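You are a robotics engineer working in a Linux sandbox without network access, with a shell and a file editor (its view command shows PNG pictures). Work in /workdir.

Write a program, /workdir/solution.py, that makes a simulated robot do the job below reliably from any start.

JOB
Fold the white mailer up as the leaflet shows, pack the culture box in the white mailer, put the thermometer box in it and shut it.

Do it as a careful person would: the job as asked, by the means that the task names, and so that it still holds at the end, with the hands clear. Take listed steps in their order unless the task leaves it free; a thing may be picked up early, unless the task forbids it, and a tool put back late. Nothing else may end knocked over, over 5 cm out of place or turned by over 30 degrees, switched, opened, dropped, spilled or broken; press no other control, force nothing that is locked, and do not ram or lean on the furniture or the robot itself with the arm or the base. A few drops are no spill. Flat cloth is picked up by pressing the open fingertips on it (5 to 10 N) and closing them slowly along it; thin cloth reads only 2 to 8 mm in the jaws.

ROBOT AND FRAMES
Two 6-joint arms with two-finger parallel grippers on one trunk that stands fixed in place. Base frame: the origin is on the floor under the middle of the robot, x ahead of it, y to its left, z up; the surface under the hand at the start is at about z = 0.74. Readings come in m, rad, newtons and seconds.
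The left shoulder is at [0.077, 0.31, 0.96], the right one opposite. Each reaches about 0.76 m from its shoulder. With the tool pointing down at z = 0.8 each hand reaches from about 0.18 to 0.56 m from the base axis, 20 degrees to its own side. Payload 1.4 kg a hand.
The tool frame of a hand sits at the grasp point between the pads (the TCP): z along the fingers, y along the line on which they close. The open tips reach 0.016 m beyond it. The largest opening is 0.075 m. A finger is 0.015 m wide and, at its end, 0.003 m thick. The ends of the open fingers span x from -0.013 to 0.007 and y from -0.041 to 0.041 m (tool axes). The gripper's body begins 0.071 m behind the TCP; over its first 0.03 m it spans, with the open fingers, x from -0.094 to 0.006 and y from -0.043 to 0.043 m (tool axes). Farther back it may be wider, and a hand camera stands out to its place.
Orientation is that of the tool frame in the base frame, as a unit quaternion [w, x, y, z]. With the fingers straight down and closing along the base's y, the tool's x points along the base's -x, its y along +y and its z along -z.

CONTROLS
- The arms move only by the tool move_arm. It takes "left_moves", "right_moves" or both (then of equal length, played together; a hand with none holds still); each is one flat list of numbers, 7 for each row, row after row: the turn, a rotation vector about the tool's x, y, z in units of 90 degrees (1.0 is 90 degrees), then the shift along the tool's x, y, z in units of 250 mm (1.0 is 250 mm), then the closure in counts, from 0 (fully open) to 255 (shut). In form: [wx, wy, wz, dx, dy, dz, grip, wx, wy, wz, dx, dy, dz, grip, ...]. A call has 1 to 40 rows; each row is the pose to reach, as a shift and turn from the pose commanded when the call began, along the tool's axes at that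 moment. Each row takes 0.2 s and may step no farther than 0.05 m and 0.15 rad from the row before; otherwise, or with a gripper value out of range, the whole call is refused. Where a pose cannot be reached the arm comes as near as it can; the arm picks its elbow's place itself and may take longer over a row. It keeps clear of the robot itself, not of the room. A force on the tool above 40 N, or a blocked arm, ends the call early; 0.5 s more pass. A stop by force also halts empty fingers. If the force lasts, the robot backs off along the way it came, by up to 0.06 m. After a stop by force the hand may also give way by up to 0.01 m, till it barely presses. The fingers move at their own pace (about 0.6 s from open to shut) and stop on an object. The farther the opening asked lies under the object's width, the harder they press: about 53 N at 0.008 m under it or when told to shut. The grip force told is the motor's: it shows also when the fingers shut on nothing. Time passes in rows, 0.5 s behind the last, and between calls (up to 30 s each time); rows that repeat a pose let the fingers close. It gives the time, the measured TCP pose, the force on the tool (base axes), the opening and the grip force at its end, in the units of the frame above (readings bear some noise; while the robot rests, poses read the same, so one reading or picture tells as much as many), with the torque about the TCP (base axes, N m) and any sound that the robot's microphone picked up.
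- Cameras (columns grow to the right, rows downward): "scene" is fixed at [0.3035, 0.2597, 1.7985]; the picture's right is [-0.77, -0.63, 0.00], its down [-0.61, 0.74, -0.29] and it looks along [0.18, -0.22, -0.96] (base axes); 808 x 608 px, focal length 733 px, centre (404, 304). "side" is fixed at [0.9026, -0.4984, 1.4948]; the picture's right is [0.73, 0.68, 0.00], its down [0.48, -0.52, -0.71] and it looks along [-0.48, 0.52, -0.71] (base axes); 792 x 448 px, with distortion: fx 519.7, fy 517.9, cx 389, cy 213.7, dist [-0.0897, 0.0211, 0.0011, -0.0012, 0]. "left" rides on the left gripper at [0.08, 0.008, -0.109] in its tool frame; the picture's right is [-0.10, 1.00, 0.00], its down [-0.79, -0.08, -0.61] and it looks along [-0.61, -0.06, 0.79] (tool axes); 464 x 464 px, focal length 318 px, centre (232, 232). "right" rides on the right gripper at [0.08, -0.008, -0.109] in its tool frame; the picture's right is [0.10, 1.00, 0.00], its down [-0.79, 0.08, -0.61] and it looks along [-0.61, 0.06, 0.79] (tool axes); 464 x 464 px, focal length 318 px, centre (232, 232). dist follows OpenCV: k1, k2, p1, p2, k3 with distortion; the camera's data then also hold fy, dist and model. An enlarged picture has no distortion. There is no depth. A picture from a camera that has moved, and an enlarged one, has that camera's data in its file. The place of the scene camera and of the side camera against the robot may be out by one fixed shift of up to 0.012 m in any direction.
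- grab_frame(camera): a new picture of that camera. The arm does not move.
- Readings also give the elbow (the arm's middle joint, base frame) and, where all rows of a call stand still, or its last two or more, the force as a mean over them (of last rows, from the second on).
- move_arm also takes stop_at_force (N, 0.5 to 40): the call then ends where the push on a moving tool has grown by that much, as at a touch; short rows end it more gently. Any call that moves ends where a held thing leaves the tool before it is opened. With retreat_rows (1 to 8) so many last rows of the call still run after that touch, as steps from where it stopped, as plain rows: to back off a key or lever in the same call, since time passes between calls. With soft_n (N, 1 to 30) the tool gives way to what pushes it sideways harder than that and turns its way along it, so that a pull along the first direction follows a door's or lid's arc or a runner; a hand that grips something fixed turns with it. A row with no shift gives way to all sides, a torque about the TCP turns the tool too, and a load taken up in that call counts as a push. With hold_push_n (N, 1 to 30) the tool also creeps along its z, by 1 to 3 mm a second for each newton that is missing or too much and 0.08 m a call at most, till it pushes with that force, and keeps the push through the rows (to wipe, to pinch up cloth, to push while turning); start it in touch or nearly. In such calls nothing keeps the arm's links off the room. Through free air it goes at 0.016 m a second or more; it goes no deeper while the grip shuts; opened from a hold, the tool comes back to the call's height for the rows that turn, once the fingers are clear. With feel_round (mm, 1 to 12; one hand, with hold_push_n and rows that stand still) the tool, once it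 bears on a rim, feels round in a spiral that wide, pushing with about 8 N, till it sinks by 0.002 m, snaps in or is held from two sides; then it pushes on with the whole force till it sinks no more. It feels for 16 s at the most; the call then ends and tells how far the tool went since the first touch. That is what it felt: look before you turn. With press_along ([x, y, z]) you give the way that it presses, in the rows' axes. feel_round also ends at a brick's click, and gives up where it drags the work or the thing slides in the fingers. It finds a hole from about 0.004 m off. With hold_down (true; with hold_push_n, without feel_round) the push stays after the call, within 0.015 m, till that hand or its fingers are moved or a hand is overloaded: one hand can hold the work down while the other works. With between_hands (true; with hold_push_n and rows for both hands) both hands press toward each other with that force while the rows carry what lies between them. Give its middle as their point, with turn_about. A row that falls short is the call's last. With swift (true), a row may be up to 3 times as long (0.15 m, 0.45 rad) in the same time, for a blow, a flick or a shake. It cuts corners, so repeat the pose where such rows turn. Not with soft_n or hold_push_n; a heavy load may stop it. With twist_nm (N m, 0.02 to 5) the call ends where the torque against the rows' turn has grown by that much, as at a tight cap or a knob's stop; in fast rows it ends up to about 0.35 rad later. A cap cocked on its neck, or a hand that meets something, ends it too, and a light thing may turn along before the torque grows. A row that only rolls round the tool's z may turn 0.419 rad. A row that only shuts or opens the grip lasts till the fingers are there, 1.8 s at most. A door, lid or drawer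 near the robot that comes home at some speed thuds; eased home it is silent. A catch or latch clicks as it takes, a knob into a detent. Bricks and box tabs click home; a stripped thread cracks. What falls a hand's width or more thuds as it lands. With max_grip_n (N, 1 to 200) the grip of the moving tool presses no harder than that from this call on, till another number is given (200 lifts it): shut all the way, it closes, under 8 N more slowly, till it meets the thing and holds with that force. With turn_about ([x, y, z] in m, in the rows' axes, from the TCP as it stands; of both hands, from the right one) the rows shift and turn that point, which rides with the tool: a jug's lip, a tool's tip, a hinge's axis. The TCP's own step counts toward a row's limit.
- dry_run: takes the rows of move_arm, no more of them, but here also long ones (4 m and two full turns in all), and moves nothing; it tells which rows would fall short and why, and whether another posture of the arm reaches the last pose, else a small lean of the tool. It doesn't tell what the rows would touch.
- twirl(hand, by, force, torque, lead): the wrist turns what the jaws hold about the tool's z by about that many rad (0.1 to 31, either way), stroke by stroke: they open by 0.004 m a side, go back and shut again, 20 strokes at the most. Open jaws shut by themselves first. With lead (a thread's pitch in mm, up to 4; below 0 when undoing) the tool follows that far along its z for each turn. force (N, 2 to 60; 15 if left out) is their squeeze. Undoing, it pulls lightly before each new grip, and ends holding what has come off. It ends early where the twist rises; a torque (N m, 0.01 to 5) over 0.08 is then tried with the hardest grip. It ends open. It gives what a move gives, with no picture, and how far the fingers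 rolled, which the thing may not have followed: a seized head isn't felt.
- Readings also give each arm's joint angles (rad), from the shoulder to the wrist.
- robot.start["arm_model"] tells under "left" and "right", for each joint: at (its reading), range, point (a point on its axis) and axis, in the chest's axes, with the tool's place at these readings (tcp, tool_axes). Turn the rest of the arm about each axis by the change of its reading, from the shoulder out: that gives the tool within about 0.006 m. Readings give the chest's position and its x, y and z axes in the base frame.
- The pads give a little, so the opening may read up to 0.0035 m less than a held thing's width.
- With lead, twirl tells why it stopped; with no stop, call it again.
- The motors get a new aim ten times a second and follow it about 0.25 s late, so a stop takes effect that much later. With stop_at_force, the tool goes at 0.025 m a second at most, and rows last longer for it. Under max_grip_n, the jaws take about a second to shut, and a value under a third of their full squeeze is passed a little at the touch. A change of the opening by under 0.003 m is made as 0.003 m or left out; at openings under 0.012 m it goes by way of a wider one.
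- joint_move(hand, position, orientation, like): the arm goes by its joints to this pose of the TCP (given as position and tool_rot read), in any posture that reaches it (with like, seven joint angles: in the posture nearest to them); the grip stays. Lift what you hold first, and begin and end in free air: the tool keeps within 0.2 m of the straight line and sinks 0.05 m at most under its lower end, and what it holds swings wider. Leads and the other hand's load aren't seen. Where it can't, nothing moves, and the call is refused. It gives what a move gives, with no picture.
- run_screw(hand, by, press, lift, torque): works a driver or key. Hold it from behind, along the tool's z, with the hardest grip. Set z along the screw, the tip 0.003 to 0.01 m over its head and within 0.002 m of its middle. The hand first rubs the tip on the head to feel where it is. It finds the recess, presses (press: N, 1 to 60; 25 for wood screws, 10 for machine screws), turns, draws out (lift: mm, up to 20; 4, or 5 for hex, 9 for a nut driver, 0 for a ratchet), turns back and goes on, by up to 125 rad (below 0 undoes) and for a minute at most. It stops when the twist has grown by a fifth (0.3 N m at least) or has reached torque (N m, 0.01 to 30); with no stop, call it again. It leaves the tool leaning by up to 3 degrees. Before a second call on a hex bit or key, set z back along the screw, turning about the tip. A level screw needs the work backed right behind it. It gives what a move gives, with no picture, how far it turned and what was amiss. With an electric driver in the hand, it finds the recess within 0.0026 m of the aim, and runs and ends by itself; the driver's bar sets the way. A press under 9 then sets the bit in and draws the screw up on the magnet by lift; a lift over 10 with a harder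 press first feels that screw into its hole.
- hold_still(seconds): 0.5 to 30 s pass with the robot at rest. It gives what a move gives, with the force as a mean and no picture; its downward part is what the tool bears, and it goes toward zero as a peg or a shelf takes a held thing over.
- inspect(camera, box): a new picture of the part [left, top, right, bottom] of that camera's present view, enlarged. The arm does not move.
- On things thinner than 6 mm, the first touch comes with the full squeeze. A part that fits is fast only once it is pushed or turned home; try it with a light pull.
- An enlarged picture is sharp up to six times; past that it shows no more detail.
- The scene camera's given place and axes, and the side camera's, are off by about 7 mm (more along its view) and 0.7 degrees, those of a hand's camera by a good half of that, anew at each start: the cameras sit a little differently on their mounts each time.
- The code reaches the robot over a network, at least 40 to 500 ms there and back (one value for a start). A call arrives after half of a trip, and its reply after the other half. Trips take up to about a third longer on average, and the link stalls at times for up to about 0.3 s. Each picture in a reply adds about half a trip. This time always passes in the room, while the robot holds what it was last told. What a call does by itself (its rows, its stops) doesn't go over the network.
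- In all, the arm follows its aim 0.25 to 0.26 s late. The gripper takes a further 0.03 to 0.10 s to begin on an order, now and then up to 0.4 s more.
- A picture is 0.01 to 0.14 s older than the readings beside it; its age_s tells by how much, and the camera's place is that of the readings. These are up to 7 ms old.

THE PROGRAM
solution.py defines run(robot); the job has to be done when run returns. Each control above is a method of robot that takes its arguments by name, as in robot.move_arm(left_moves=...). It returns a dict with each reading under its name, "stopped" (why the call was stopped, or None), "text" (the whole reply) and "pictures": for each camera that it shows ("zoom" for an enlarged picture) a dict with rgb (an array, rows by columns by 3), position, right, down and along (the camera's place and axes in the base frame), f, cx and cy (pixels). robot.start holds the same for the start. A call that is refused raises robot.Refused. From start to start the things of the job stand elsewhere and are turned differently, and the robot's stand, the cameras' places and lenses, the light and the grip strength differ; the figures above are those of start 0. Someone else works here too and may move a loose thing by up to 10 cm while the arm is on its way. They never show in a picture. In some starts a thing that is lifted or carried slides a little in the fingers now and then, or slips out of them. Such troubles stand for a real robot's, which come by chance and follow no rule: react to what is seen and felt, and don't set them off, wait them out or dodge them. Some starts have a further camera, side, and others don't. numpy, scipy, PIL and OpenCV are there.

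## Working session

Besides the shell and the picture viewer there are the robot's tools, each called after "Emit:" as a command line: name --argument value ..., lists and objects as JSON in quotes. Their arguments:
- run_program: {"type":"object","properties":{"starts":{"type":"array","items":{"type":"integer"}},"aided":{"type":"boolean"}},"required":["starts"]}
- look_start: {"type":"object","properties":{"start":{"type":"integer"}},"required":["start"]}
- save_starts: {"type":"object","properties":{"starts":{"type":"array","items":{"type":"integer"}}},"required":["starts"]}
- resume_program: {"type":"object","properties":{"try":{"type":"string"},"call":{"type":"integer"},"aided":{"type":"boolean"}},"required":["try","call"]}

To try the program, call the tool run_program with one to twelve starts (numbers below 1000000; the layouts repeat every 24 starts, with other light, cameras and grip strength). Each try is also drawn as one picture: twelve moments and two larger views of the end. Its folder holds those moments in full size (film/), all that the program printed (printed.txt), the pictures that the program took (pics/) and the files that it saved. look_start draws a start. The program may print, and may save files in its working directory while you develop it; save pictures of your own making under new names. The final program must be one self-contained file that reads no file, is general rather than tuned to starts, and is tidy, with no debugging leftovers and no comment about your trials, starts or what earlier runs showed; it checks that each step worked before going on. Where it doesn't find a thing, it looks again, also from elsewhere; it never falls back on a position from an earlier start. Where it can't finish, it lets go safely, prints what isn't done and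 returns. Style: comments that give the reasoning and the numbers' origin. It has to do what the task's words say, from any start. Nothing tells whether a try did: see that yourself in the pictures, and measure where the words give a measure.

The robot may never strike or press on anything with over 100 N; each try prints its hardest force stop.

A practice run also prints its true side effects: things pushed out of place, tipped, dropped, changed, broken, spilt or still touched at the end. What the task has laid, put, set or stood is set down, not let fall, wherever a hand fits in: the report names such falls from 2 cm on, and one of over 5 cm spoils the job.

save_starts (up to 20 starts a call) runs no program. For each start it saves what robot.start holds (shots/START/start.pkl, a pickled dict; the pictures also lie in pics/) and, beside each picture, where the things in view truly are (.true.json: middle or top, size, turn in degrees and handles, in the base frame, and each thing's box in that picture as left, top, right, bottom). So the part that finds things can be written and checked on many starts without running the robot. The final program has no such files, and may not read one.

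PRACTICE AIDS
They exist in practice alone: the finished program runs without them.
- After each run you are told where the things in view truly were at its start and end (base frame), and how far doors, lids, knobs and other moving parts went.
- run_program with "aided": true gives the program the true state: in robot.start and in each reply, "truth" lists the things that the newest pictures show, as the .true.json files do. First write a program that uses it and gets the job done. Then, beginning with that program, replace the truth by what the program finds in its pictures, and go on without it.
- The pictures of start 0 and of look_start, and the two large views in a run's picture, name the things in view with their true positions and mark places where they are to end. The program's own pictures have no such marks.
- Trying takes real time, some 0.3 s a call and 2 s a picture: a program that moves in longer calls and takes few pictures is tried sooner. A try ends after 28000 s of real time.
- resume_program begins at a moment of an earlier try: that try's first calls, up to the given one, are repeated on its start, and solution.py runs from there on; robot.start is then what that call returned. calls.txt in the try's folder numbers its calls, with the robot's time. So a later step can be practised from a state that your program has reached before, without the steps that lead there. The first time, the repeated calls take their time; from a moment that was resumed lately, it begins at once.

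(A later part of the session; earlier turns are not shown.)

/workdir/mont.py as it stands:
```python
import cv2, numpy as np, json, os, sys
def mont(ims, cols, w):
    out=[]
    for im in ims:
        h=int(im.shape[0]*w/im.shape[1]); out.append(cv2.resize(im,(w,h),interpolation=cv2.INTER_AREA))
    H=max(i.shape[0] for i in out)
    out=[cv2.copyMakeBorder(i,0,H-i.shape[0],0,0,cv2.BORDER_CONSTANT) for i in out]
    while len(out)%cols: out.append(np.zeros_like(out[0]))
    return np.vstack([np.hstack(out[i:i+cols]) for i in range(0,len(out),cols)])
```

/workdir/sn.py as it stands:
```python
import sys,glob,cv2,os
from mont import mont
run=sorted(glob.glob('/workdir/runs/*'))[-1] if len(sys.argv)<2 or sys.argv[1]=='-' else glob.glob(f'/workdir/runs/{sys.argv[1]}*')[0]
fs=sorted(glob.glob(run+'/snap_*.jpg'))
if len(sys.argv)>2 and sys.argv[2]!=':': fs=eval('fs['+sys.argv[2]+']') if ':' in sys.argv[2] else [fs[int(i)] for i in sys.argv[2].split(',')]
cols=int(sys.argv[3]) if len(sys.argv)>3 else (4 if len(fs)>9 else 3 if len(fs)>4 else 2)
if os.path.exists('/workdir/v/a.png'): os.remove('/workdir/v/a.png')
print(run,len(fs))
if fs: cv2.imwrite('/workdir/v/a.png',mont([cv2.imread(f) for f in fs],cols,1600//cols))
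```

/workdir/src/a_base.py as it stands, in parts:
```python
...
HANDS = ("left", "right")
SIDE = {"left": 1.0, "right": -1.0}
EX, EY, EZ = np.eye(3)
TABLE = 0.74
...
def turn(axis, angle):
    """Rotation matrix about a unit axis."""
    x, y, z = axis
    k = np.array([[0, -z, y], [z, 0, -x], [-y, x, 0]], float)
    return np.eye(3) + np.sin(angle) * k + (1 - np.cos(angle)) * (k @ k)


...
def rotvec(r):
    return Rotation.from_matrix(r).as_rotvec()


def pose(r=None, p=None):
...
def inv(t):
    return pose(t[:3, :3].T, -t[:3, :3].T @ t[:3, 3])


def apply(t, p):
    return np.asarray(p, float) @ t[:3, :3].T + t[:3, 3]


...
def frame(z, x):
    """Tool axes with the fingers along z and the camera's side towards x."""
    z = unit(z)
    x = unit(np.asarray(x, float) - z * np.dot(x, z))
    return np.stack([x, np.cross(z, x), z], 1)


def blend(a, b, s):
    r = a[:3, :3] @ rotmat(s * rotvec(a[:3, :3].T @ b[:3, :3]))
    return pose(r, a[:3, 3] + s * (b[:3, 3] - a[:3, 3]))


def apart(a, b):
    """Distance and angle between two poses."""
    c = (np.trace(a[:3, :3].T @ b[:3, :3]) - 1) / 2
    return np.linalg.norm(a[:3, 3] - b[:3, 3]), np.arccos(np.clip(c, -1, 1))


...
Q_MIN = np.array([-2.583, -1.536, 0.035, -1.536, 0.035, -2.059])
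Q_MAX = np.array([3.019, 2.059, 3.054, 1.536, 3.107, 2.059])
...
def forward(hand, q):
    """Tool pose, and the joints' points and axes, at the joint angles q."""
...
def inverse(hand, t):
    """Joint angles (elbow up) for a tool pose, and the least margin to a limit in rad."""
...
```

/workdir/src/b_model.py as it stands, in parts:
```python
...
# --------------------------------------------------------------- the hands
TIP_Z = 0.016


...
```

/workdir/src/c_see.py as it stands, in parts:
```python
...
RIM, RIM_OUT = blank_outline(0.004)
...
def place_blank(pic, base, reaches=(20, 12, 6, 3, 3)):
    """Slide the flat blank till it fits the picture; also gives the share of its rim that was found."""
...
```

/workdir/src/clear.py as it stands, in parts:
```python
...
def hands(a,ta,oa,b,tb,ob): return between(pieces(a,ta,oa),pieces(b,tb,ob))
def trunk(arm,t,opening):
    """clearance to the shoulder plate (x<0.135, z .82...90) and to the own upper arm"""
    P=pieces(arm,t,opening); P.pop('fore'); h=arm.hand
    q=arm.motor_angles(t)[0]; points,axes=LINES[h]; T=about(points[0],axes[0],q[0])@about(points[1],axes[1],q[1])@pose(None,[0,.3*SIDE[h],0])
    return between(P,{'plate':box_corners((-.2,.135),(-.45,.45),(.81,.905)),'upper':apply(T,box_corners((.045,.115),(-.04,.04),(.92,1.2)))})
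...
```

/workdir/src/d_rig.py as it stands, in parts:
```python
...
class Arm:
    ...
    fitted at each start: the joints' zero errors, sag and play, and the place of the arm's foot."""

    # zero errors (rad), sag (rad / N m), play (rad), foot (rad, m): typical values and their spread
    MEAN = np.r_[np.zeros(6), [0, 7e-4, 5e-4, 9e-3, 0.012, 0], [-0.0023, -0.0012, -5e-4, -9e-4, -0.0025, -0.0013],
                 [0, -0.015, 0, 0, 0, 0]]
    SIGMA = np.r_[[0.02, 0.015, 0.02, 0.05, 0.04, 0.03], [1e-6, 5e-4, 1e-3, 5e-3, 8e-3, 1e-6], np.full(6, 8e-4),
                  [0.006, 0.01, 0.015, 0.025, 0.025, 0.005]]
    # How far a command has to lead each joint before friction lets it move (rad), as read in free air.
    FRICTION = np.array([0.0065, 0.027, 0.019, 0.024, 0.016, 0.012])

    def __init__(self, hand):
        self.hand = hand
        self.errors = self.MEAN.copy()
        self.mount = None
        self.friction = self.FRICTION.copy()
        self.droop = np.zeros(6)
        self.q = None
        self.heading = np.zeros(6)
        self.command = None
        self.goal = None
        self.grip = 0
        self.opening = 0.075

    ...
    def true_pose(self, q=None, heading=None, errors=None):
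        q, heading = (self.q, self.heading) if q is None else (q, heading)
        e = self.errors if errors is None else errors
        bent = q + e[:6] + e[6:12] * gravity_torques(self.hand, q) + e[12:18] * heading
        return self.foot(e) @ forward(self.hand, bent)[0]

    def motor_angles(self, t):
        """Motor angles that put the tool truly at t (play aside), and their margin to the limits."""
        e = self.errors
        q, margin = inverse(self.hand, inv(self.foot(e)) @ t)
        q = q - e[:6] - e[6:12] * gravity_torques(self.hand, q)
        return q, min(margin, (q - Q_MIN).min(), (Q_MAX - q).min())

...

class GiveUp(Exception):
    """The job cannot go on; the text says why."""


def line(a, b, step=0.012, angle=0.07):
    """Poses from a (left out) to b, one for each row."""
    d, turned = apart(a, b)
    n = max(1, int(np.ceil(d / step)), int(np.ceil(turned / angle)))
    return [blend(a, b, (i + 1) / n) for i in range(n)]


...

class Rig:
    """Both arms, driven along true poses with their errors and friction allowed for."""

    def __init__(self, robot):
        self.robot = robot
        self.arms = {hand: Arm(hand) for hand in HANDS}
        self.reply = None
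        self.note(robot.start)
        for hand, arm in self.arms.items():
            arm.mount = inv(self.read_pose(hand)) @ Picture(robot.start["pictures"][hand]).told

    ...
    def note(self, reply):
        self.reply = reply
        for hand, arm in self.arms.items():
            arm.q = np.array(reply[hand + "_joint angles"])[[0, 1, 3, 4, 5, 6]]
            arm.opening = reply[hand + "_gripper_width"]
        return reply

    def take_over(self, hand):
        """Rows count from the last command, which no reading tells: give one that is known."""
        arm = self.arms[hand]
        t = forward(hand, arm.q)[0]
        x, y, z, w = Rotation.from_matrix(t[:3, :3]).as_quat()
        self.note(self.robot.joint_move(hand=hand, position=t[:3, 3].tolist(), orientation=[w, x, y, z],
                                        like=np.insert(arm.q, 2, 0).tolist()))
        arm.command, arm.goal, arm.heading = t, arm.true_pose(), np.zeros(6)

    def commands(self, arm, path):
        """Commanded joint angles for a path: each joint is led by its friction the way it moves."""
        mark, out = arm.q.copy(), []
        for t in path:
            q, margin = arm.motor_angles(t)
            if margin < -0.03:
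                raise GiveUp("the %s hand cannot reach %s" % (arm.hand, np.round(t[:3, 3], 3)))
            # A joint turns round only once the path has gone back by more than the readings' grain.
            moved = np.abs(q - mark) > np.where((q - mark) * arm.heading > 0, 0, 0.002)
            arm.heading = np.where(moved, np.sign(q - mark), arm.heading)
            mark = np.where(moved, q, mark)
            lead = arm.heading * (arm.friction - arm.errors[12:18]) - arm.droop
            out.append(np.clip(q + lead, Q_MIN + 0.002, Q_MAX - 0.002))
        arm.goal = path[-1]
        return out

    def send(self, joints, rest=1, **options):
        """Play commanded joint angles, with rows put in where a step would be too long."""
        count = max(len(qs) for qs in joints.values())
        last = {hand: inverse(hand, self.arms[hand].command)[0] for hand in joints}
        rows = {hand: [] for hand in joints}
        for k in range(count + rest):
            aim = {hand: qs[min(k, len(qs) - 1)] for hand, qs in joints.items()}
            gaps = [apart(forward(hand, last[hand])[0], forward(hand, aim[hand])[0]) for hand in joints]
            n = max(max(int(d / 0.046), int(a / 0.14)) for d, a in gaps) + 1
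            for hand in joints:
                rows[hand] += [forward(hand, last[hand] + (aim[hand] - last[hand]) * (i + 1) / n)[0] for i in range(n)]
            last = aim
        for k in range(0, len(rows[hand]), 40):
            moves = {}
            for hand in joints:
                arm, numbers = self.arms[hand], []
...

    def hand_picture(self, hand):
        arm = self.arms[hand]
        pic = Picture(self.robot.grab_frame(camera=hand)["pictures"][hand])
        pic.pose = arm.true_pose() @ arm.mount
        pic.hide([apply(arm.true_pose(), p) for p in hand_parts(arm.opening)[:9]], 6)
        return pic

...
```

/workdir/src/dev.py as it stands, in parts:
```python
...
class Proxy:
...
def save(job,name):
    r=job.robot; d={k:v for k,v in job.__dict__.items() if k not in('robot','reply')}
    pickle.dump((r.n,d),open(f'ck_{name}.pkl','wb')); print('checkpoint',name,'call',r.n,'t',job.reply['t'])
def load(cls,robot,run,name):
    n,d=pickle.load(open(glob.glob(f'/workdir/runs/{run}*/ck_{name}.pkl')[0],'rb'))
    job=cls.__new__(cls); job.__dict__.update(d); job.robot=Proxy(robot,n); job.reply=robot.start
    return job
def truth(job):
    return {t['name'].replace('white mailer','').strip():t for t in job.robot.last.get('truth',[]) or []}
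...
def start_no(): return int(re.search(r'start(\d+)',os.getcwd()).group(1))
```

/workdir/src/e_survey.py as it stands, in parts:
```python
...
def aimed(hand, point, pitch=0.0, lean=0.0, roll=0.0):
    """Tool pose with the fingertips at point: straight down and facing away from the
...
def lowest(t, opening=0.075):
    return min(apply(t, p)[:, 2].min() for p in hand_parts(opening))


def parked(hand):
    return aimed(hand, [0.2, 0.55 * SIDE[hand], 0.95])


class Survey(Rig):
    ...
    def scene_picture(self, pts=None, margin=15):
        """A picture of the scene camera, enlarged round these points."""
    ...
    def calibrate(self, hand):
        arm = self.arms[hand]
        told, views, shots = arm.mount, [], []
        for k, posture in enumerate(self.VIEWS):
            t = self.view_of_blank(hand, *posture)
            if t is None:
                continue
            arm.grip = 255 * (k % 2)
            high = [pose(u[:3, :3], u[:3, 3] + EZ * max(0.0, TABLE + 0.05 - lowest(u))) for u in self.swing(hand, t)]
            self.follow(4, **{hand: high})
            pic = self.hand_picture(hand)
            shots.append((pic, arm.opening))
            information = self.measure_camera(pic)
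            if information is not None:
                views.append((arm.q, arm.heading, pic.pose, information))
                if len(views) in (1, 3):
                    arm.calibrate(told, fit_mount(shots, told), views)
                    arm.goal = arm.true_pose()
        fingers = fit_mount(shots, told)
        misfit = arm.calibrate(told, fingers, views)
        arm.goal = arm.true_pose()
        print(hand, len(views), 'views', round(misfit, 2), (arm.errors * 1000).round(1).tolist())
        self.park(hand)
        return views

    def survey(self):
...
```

View /workdir/v/a.png

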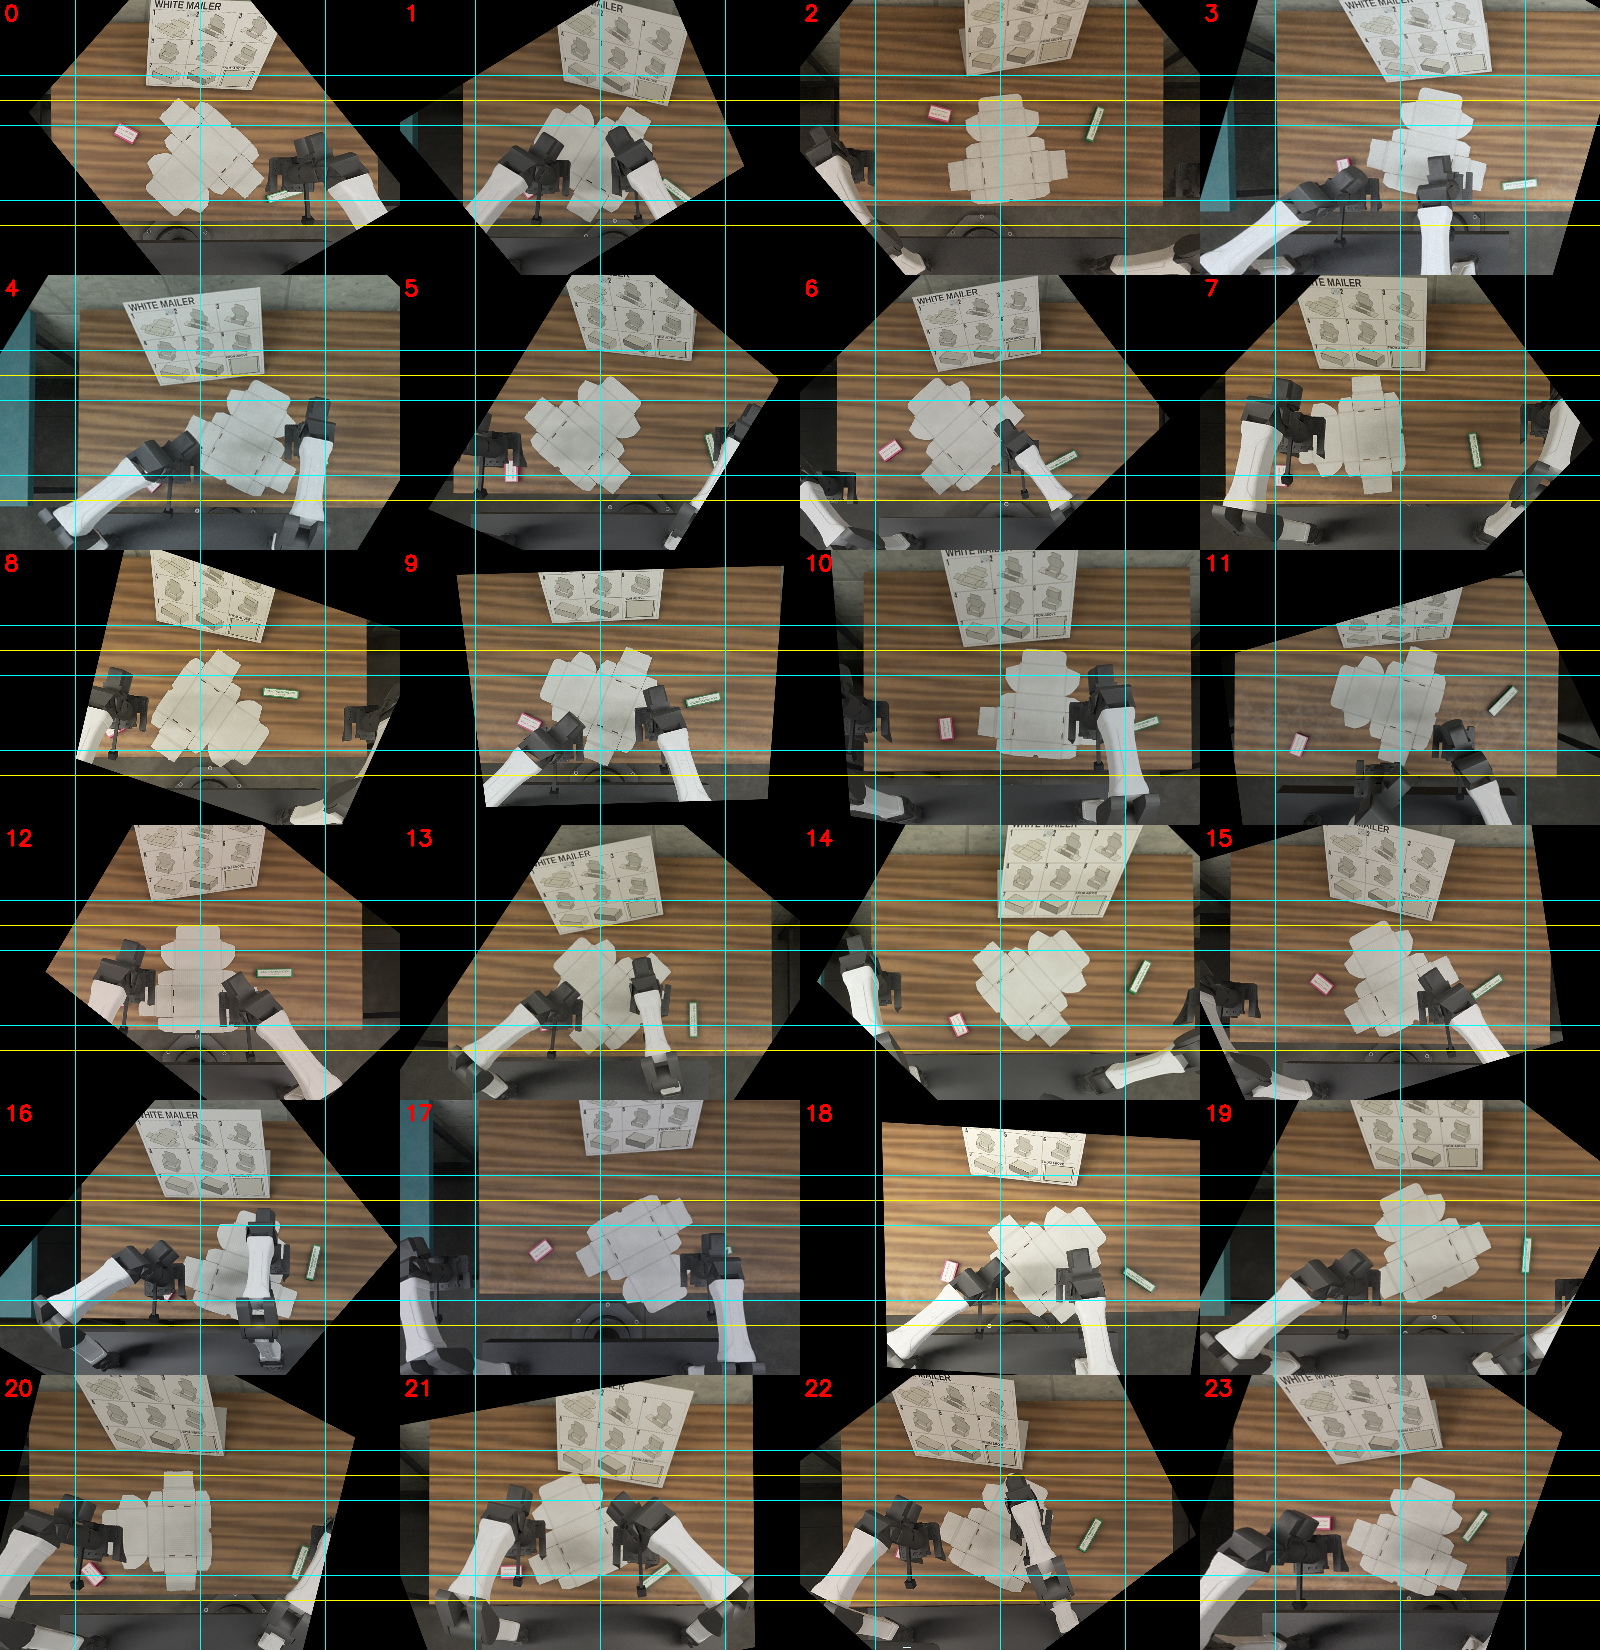

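```bash
cd /workdir
python - <<'EOF'
s=open('src/d_rig.py').read()
a=s.index('def line(a, b'); b=s.index('class Rig:')
s=s[:a]+'''class Aim:
    """What a hand is to do at one moment: its true pose, its opening, and the force (base
    axes) with which it pushes at a fingertip, which lies at this y of the tool."""

    def __init__(self, t, gap, push=(0, 0, 0), y=0.0):
        self.t, self.gap, self.push, self.y = t, gap, np.asarray(push, float), y

    def tip(self):
        return apply(self.t, [0, self.y, TIP_Z])

    def towards(self, other, s):
        """Part of the way to another aim; the fingertip goes straight."""
        y = self.y + s * (other.y - self.y)
        r = blend(self.t, other.t, s)[:3, :3]
        tip = self.tip() + s * (other.tip() - self.tip())
        return Aim(pose(r, tip - r @ [0, y, TIP_Z]), self.gap + s * (other.gap - self.gap),
                   self.push + s * (other.push - self.push), y)

    def shifted(self, by):
        return Aim(pose(None, by) @ self.t, self.gap, y=self.y)

    def pushing(self, force):
        return Aim(self.t, self.gap, force, self.y)


def through(start, aims, step=0.012):
    """One aim for each row of 0.2 s: at most step (m), and 6 rad or 600 N for each metre of it."""
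    path = []
    for b in aims:
        a = path[-1] if path else start
        d, turned = apart(a.t, b.t)
        n = int(max(d, turned / 6, np.linalg.norm(b.push - a.push) / 600, abs(b.gap - a.gap) / 2) / step) + 1
        path += [a.towards(b, (i + 1) / n) for i in range(n)]
    return path


'''+s[b:]
a=s.index('    def take_over(self'); b=s.index('    def hand_picture')
s=s[:a]+'''    def take_over(self, hand):
        """Rows count from the last command, which no reading tells: give one that is known."""
        arm = self.arms[hand]
        t = forward(hand, arm.q)[0]
        x, y, z, w = Rotation.from_matrix(t[:3, :3]).as_quat()
        self.note(self.robot.joint_move(hand=hand, position=t[:3, 3].tolist(), orientation=[w, x, y, z],
                                        like=np.insert(arm.q, 2, 0).tolist()))
        arm.command, arm.heading = t, np.zeros(6)
        arm.goal = Aim(arm.true_pose(), arm.goal.gap if arm.goal else OPEN)

    def commands(self, arm, path):
        """Joint commands for a path. The joints are springs with friction: each is led by its
        friction the way it moves, and by the twist that gives the wanted force."""
        mark, out = arm.motor_angles(arm.goal.t)[0], []
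        for aim in path:
            q, margin = arm.motor_angles(aim.t)
            if margin < -0.03:
                raise Trouble("the %s hand cannot reach %s" % (arm.hand, np.round(aim.tip(), 3)))
            # A joint turns round only once the path has gone back by more than the readings' grain.
            moved = np.abs(q - mark) > np.where((q - mark) * arm.heading > 0, 0, 0.002)
            arm.heading = np.where(moved, np.sign(q - mark), arm.heading)
            mark = np.where(moved, q, mark)
            lead = arm.heading * (arm.friction - arm.errors[12:18]) - arm.droop
            t, pts, axes = forward(arm.hand, q)
            lead += np.cross(axes, apply(t, [0, aim.y, TIP_Z]) - pts) @ aim.push / arm.STIFFNESS
            out.append(np.r_[np.clip(q + lead, Q_MIN + 0.002, Q_MAX - 0.002), aim.gap])
        arm.goal = path[-1]
        return out

    def follow(self, rest=1, **paths):
        """Move the named hands along their paths, together; rest more rows let them settle."""
        wanted = {hand: self.commands(self.arms[hand], path) for hand, path in paths.items()}
        last = {hand: np.r_[inverse(hand, self.arms[hand].command)[0], qs[0][6]] for hand, qs in wanted.items()}
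        rows = {hand: [] for hand in paths}
        for k in range(max(map(len, wanted.values())) + rest):
            aim = {hand: qs[min(k, len(qs) - 1)] for hand, qs in wanted.items()}
            gaps = [apart(forward(hand, last[hand])[0], forward(hand, aim[hand])[0]) for hand in paths]
            # Rows are put in where a step would pass the robot's limits of 0.05 m and 0.15 rad.
            n = max(max(int(d / 0.046), int(a / 0.14)) for d, a in gaps) + 1
            for hand in paths:
                rows[hand] += [last[hand] + (aim[hand] - last[hand]) * (i + 1) / n for i in range(n)]
            last = aim
        for k in range(0, len(rows[hand]), 40):
            moves = {}
            for hand in paths:
                arm, numbers = self.arms[hand], []
                for q in rows[hand][k:k + 40]:
                    t = forward(hand, q)[0]
                    d = inv(arm.command) @ t
                    closure = round(255 * np.clip(1 - q[6] / OPEN, 0, 1))
                    numbers += [*(rotvec(d[:3, :3]) / (np.pi / 2)), *(d[:3, 3] / 0.25), closure]
                moves[hand + "_moves"] = [float(v) for v in numbers]
                arm.command = t
            reply = self.note(self.robot.move_arm(**moves, max_grip_n=self.grip_limit))
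            # After a stop or a row that fell short, the command is no longer the one that was sent.
            trouble = reply["stopped"] or next((key for key in reply if "out of reach" in key), None)
            if trouble:
                for hand in paths:
                    self.take_over(hand)
                raise Trouble(trouble)

    def go(self, hand, *aims, step=0.012, rest=1):
        self.follow(rest, **{hand: through(self.arms[hand].goal, aims, step)})

    def swing(self, hand, target, start=None, step=0.035):
        """A path to an aim that is straight in the joints, for long ways through free air."""
        arm = self.arms[hand]
        start = start or arm.goal
        a, b = arm.motor_angles(start.t)[0], arm.motor_angles(target.t)[0]
        n = max(int(np.abs(b - a).max() / (3 * step)), int(apart(start.t, target.t)[0] / step)) + 1
        return [Aim(arm.true_pose(a + (b - a) * (i + 1) / n, 0), target.gap) for i in range(n - 1)] + [target]

    def learn_friction(self, hand):
        """After a move through free air, each joint trails its command by its friction and droop."""
        arm = self.arms[hand]
        arm.lags.append((arm.heading, inverse(hand, arm.command)[0] - arm.q))
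        headings, lags = (np.array(v) for v in zip(*arm.lags))
        for i in range(6):
            rows = np.r_[np.c_[headings[:, i], -np.ones(len(lags))], np.eye(2)]
            arm.friction[i], arm.droop[i] = np.linalg.lstsq(rows, np.r_[lags[:, i], arm.FRICTION[i], 0], rcond=None)[0]

'''+s[b:]
s=s.replace('''class GiveUp(Exception):
    """The job cannot go on; the text says why."""''','''class Trouble(Exception):
    """A step went wrong; the text says how."""''')
s=s.replace('''        self.grip = 0
        self.opening = 0.075''','''        self.lags = []
        self.opening = OPEN''')
s=s.replace('''0.016, 0.012])
''','''0.016, 0.012])
    # The joints' stiffness (N m / rad), from the forces read while pressing on the table.
    STIFFNESS = np.array([70, 75, 70, 12, 10, 8])
''')
s=s.replace('''        self.reply = None
        self.note''','''        self.reply = None
        self.grip_limit = 200
        self.note''')
open('src/d_rig.py','w').write(s)
s=open('src/b_model.py').read()
s=s.replace("TIP_Z = 0.016\n","TIP_Z, OPEN = 0.016, 0.075\n")
open('src/b_model.py','w').write(s)
s=open('src/e_survey.py').read()
s=s.replace("return aimed(hand, [0.2, 0.55 * SIDE[hand], 0.95])","return Aim(aimed(hand, [0.2, 0.55 * SIDE[hand], 0.95]), OPEN)")
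s=s.replace('''            arm.grip = 255 * (k % 2)
            high = [pose(u[:3, :3], u[:3, 3] + EZ * max(0.0, TABLE + 0.05 - lowest(u))) for u in self.swing(hand, t)]
            self.follow(4, **{hand: high})
''','''            path = self.swing(hand, Aim(t, OPEN * (1 - k % 2)))
            self.follow(4, **{hand: [aim.shifted(EZ * max(0.0, TABLE + 0.05 - lowest(aim.t))) for aim in path]})
            self.learn_friction(hand)
''')
s=s.replace("arm.goal = arm.true_pose()","arm.goal = Aim(arm.true_pose(), arm.goal.gap)")
s=s.replace("(arm.errors * 1000).round(1).tolist())","arm.friction*1000,arm.droop*1000)")
open('src/e_survey.py','w').write(s)
EOF
cat > src/x.py <<'EOF'
"""experiment helpers (M frame in mm)"""
from e_survey import *
import dev, clear
D=np.radians
class Dev:
    def where(j,h,y=None): a=j.arms[h]; return apply(inv(j.base)@a.true_pose(),[0,a.goal.y if y is None else y,TIP_Z])*1000
    def rep(j,h,label,y=None): print(label,h[0],j.where(h,y),'F',j.base[:3,:3].T@np.array(j.reply[h+'_force']),'w',round(j.reply[h+'_gripper_width']*1000,1),j.reply[h+'_grip_force'])
    def snap(j,label,cams=('side',),**k): dev.snap(j,label,cams=cams,**k)
    def refind(j):
        pic=j.scene_picture(apply(j.base,RIM),40); j.base,s=place_blank(pic,j.base,(40,30,20,12,6,3,3)); print('base',j.base[:2,3]*1000,np.degrees(np.arctan2(j.base[1,0],j.base[0,0])).round(1),round(s,2))
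    def ang(j,*names):
        T=dev.truth(j); m=T.get('')
        return ' '.join(f"{''.join(w[0] for w in n.split())}={T[n]['now'] if n in T else '?'}" for n in names)+(f" @{m['centre'][0]},{m['centre'][1]},{m['yaw']:.0f}" if m else '')
    def follow(j,rest=1,**paths):
        n=max(len(p) for p in paths.values()); worst=(9,)
        for k in list(range(0,n,3))+[n-1]:
            a={h:(paths[h][min(k,len(paths[h])-1)] if h in paths else j.arms[h].goal) for h in HANDS}
            worst=min(worst,clear.hands(j.arms['left'],a['left'].t,a['left'].gap,j.arms['right'],a['right'].t,a['right'].gap))
            for h in paths: worst=min(worst,clear.trunk(j.arms[h],a[h].t,a[h].gap))
        if worst[0]<0.005: print('!! clearance',round(worst[0]*1000),worst[1:],'call',j.robot.n+1)
        super().follow(rest,**paths)
class X(Dev,Survey):
    def at(j,p,r,gap=0,finger=0,push=(0,0,0)):
        y=finger*.522*gap
        return Aim(j.base@pose(r,np.array(p,float)/1000-r@[0,y,TIP_Z]),gap,j.base[:3,:3]@push,y)
def load(robot,run,name,cls=X):
    j=dev.load(cls,robot,run,name); j.start_no=dev.start_no(); return j
def offline(run,name,cls=X):
    import pickle,glob
    n,d=pickle.load(open(glob.glob(f'/workdir/runs/{run}*/ck_{name}.pkl')[0],'rb')); j=cls.__new__(cls); j.__dict__.update(d); return j
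EOF
cat > solution.py <<'EOF'
import sys; sys.path.insert(0,'/workdir/src')
from x import *
def run(robot):
    j=X(dev.Proxy(robot)); j.start_no=dev.start_no(); j.survey(); dev.save(j,'survey')
    h='right'; W='front wall'; x=45
    def rr(phi): return turn(EX,-D(phi))@frame([-.15,0,-1],[1,0,0])
    f=np.sign(rr(0)[1,1]); P=(0,0,-20); y=-53
    j.follow(right=j.swing(h,j.at([x,y,60],rr(-3),OPEN,f)))
    j.go(h,j.at([x,y,12],rr(-3),OPEN,f)); j.go(h,j.at([x,y,3],rr(-3),OPEN,f),j.at([x,y,3],rr(-3),OPEN,f,P),step=.005); j.rep(h,'down')
    j.snap('down',['right'])
    for cyc in range(2):
        gap=OPEN; phi=-3 if cyc==0 else 0
        while j.reply[h+'_grip_force']<5 and gap>.045:
            gap-=.0035; j.go(h,j.at([x,y,3],rr(phi),gap,f,P)); j.rep(h,f'gap {gap*1000:.0f} '+j.ang(W),f*.522*j.arms[h].opening)
        for phi,g in [(10,gap),(18,gap-.003),(28,gap-.003)]:
            j.go(h,j.at([x,y,3],rr(phi),g,f,P),step=.008); j.rep(h,f'phi {phi} '+j.ang(W),f*.522*j.arms[h].opening)
        j.snap('rolled',['right'])
        j.go(h,j.at([x,y,3],rr(28),OPEN,f,P),j.at([x,y,3],rr(0),OPEN,f,P)); j.rep(h,'back '+j.ang(W))
    P=(0,0,-10)
    for g in (.055,.045,.035,.02,.008):
        j.go(h,j.at([x,y,3],rr(0),g,f,P),step=.004); j.rep(h,'close '+j.ang(W))
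    j.snap('closed',['right','side'])
    j.go(h,j.at([x,y,3],rr(14),g,f,P),step=.008); j.rep(h,'over '+j.ang(W))
    j.go(h,j.at([x,y,3],rr(0),.03,f,P),step=.008); j.rep(h,'let go '+j.ang(W))
    j.go(h,j.at([x,y,3],rr(0),.03,f),j.at([x,y+5,100],rr(0),.03,f)); j.snap('end')
    dev.save(j,'front')
EOF
```

```text
(no output)
```

Emit:
run_program --starts '[12]' --aided true

```text
start 12: the program ran to its end; ended at 147 s after 77 calls; force stops 0; side effects: none; picture: runs/022_start12/film.png
truly, at the start (base frame, m): white mailer middle [0.395, 0.006, 0.741], turned -90.0 degrees; culture box middle [0.415, 0.313, 0.749], turned 2.0 degrees; white mailer inside top [0.399, 0.006, 0.743], turned -90.0 degrees; thermometer box middle [0.505, -0.293, 0.749], turned -89.0 degrees; white mailer right front ear middle [0.304, -0.122, 0.741], turned to -0.0 degrees (shut 90.0, open 0.0); white mailer left inner wall middle [0.395, 0.21, 0.741], turned to 0.0 degrees (shut 90.0, open 0.0); white mailer left wall top middle [0.395, 0.175, 0.741], turned to 0.0 degrees (shut 90.0, open 0.0); white mailer left outer wall middle [0.395, 0.141, 0.741], turned to 0.0 degrees (shut 90.0, open 0.0); white mailer right outer wall middle [0.396, -0.129, 0.741], turned to 0.0 degrees (shut 90.0, open 0.0); white mailer left front ear middle [0.303, 0.133, 0.741], turned to -0.0 degrees (shut 90.0, open 0.0); white mailer right wall top middle [0.396, -0.164, 0.741], turned to 0.0 degrees (shut 90.0, open 0.0); white mailer front wall middle [0.303, 0.005, 0.741], turned to 0.0 degrees (shut 90.0, open 0.0); white mailer right inner wall middle [0.396, -0.199, 0.741], turned to 0.0 degrees (shut 90.0, open 0.0); white mailer left back ear middle [0.487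, 0.133, 0.741], turned to 0.0 degrees (shut 90.0, open 0.0); white mailer right back ear middle [0.487, -0.121, 0.741], turned to 0.0 degrees (shut 90.0, open 0.0); white mailer back wall middle [0.488, 0.006, 0.741], turned to -0.0 degrees (shut 90.0, open 0.0)
truly, at the end (base frame, m): white mailer middle [0.432, 0.005, 0.742], turned -91.0 degrees; culture box middle [0.415, 0.313, 0.749], turned 2.0 degrees; white mailer inside top [0.436, 0.005, 0.743], turned -91.0 degrees; thermometer box middle [0.505, -0.293, 0.749], turned -89.0 degrees; white mailer front wall middle [0.34, 0.006, 0.748], turned to 12.7 degrees (shut 90.0, open 0.0); white mailer right front ear middle [0.339, -0.122, 0.749], turned to 1.1 degrees (shut 90.0, open 0.0); white mailer right outer wall middle [0.43, -0.13, 0.742], turned to 0.6 degrees (shut 90.0, open 0.0); white mailer right wall top middle [0.43, -0.165, 0.742], turned to -0.0 degrees (shut 90.0, open 0.0); white mailer left front ear middle [0.343, 0.133, 0.748], turned to 0.0 degrees (shut 90.0, open 0.0); white mailer right inner wall middle [0.429, -0.2, 0.743], turned to -0.0 degrees (shut 90.0, open 0.0); white mailer back wall middle [0.525, 0.003, 0.742], turned to -0.5 degrees (shut 90.0, open 0.0); white mailer right back ear middle [0.522, -0.124, 0.742], turned to 0.0 degrees (shut 90.0, open 0.0); white mailer left outer wall middle [0.434, 0.14, 0.742], turned to 0.7 degrees (shut 90.0, open 0.0); white mailer left wall top middle [0.434, 0.174, 0.743], turned to -0.0 degrees (shut 90.0, open 0.0); white mailer left back ear middle [0.525, 0.131, 0.742], turned to 0.0 degrees (shut 90.0, open 0.0); white mailer left inner wall middle [0.435, 0.209, 0.743], turned to -0.0 degrees (shut 90.0, open 0.0)
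truly, parts that move: white mailer right front ear turns from 90 (shut) to 0 (open) degrees: -0 at the start, -0 to 1.1 on the way, 1.1 at the end; white mailer left inner wall turns from 90 (shut) to 0 (open) degrees: 0 at the start, 0 to 0 on the way, -0 at the end; white mailer left wall top turns from 90 (shut) to 0 (open) degrees: 0 at the start, 0 to 0 on the way, -0 at the end; white mailer left outer wall turns from 90 (shut) to 0 (open) degrees: 0 at the start, 0 to 1 on the way, 0.7 at the end; white mailer right outer wall turns from 90 (shut) to 0 (open) degrees: 0 at the start, 0 to 1.1 on the way, 0.6 at the end; white mailer left front ear turns from 90 (shut) to 0 (open) degrees: -0 at the start, -0 to -0 on the way, 0 at the end; white mailer right wall top turns from 90 (shut) to 0 (open) degrees: 0 at the start, 0 to 0 on the way, -0 at the end; white mailer front wall turns from 90 (shut) to 0 (open) degrees: 0 at the start, 0 to 40.2 on the way, 12.7 at the end
left 9 views 0.48 [ 4.7 25.8 18.8 23.8 19.8 13.9] [2.4 0.6 4.  0.9 0.4 0. ]
right 10 views 0.65 [ 5.5 25.4 17.5 19.8 15.1 10.4] [ 1.6  1.2  2.7  0.9  0.1 -3.5]
checkpoint survey call 45 t 95.8
down r [ 49.8 -58.2   0.6] F [ 0.4 -1.1 28. ] w 74.9 0.0
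down | ([0.395, 0.006, 0.742], -90.0, 0) 
gap 72 fw=0.0 @0.395,0.006,-90 r [ 47.6 -56.7   2.1] F [ 2.  -3.7 24.9] w 71.8 0.2
gap 68 fw=0.0 @0.395,0.006,-90 r [ 47.  -56.4   2.3] F [-0.  -3.1 24. ] w 67.9 0.0
gap 64 fw=0.2 @0.395,0.006,-90 r [ 47.5 -56.2   2.5] F [ 0.7 -2.9 24.3] w 67.1 13.0
phi 10 fw=14.4 @0.395,0.006,-90 r [ 46.1 -55.    2.9] F [ 0.5 -4.  23.9] w 66.7 10.3
phi 18 fw=23.2 @0.395,0.006,-90 r [ 45.9 -57.3   2.4] F [-0.2 -3.3 22. ] w 63.6 8.1
phi 28 fw=33.6 @0.395,0.006,-90 r [ 45.7 -56.5   1.7] F [ 0.2 -3.3 22.7] w 62.8 5.7
rolled | ([0.395, 0.006, 0.741], -90.0, 0) fw=34
back fw=11.1 @0.395,0.006,-90 r [ 47.4 -60.    1.9] F [-0.7 -0.2 20.4] w 74.9 0.0
gap 72 fw=11.1 @0.395,0.006,-90 r [ 46.8 -59.4   2.2] F [ 0.7 -4.1 25.8] w 71.4 0.0
gap 68 fw=11.1 @0.395,0.006,-90 r [ 46.4 -59.1   2.4] F [ 1.1 -2.3 25.7] w 68.3 0.0
gap 64 fw=11.1 @0.395,0.006,-90 r [ 47.  -59.1   2.4] F [ 0.5 -2.9 25.2] w 64.0 0.0
gap 61 fw=11.1 @0.395,0.006,-90 r [ 46.9 -59.4   2.1] F [ 0.8 -4.1 26.3] w 63.2 12.7
phi 10 fw=21.8 @0.395,0.006,-90 r [ 47.  -58.6   2.4] F [-0.6 -3.3 23.5] w 62.8 10.4
phi 18 fw=30.0 @0.395,0.006,-90 r [ 46.1 -61.3   2.3] F [ 0.3 -4.  22.6] w 59.3 14.4
phi 28 fw=40.2 @0.395,0.006,-90 r [ 46.5 -60.2   1.8] F [ 0.5 -3.3 22.5] w 58.9 10.6
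rolled | ([0.395, 0.006, 0.742], -90.0, 0) fw=40
back fw=11.7 @0.395,0.006,-90 r [ 55.9 -63.8   1.9] F [-0.5 -0.7 21.9] w 74.5 0.0
close fw=12.8 @0.393,0.006,-90 r [ 54.7 -66.3   3.3] F [ 1.3 -4.1 15.2] w 59.3 20.3
close fw=16.4 @0.396,0.006,-90 r [ 53.3 -73.4   6.5] F [ 0.2 -5.2 17.8] w 48.0 15.8
close fw=19.6 @0.398,0.006,-91 r [ 52.9 -79.6   9.1] F [-0.3 -7.4 19.5] w 41.0 31.2
close fw=27.2 @0.398,0.005,-91 r [ 52.9 -90.   17.4] F [ -0.4 -10.4  23.5] w 28.1 42.7
close fw=27.9 @0.4,0.004,-92 r [ 52.6 -94.2  18.6] F [ 0.1 -9.6 24.4] w 28.1 42.0
closed | ([0.4, 0.004, 0.742], -92.0, 0) fw=28
over fw=40.1 @0.414,0.002,-93 r [ 51.7 -78.5  27.6] F [ 0.8 -6.4 23.2] w 23.8 51.6
let go fw=6.0 @0.427,0.002,-91 r [ 54.3 -68.6   3. ] F [-1.  -0.4 12.2] w 29.3 0.1
end | ([0.432, 0.005, 0.742], -91.0, 0) fw=13 low=1 rfe=1
checkpoint front call 77 t 147.1
```

```bash
cd /workdir && cat $(ls -d runs/* | tail -1)/printed.txt | head -12; python sn.py - : 3
```

```text
left 9 views 0.48 [ 4.7 25.8 18.8 23.8 19.8 13.9] [2.4 0.6 4.  0.9 0.4 0. ]
right 10 views 0.65 [ 5.5 25.4 17.5 19.8 15.1 10.4] [ 1.6  1.2  2.7  0.9  0.1 -3.5]
checkpoint survey call 45 t 95.8
down r [ 49.8 -58.2   0.6] F [ 0.4 -1.1 28. ] w 74.9 0.0
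down | ([0.395, 0.006, 0.742], -90.0, 0) 
gap 72 fw=0.0 @0.395,0.006,-90 r [ 47.6 -56.7   2.1] F [ 2.  -3.7 24.9] w 71.8 0.2
gap 68 fw=0.0 @0.395,0.006,-90 r [ 47.  -56.4   2.3] F [-0.  -3.1 24. ] w 67.9 0.0
gap 64 fw=0.2 @0.395,0.006,-90 r [ 47.5 -56.2   2.5] F [ 0.7 -2.9 24.3] w 67.1 13.0
phi 10 fw=14.4 @0.395,0.006,-90 r [ 46.1 -55.    2.9] F [ 0.5 -4.  23.9] w 66.7 10.3
phi 18 fw=23.2 @0.395,0.006,-90 r [ 45.9 -57.3   2.4] F [-0.2 -3.3 22. ] w 63.6 8.1
phi 28 fw=33.6 @0.395,0.006,-90 r [ 45.7 -56.5   1.7] F [ 0.2 -3.3 22.7] w 62.8 5.7
rolled | ([0.395, 0.006, 0.741], -90.0, 0) fw=34
/workdir/runs/022_start12 6
```

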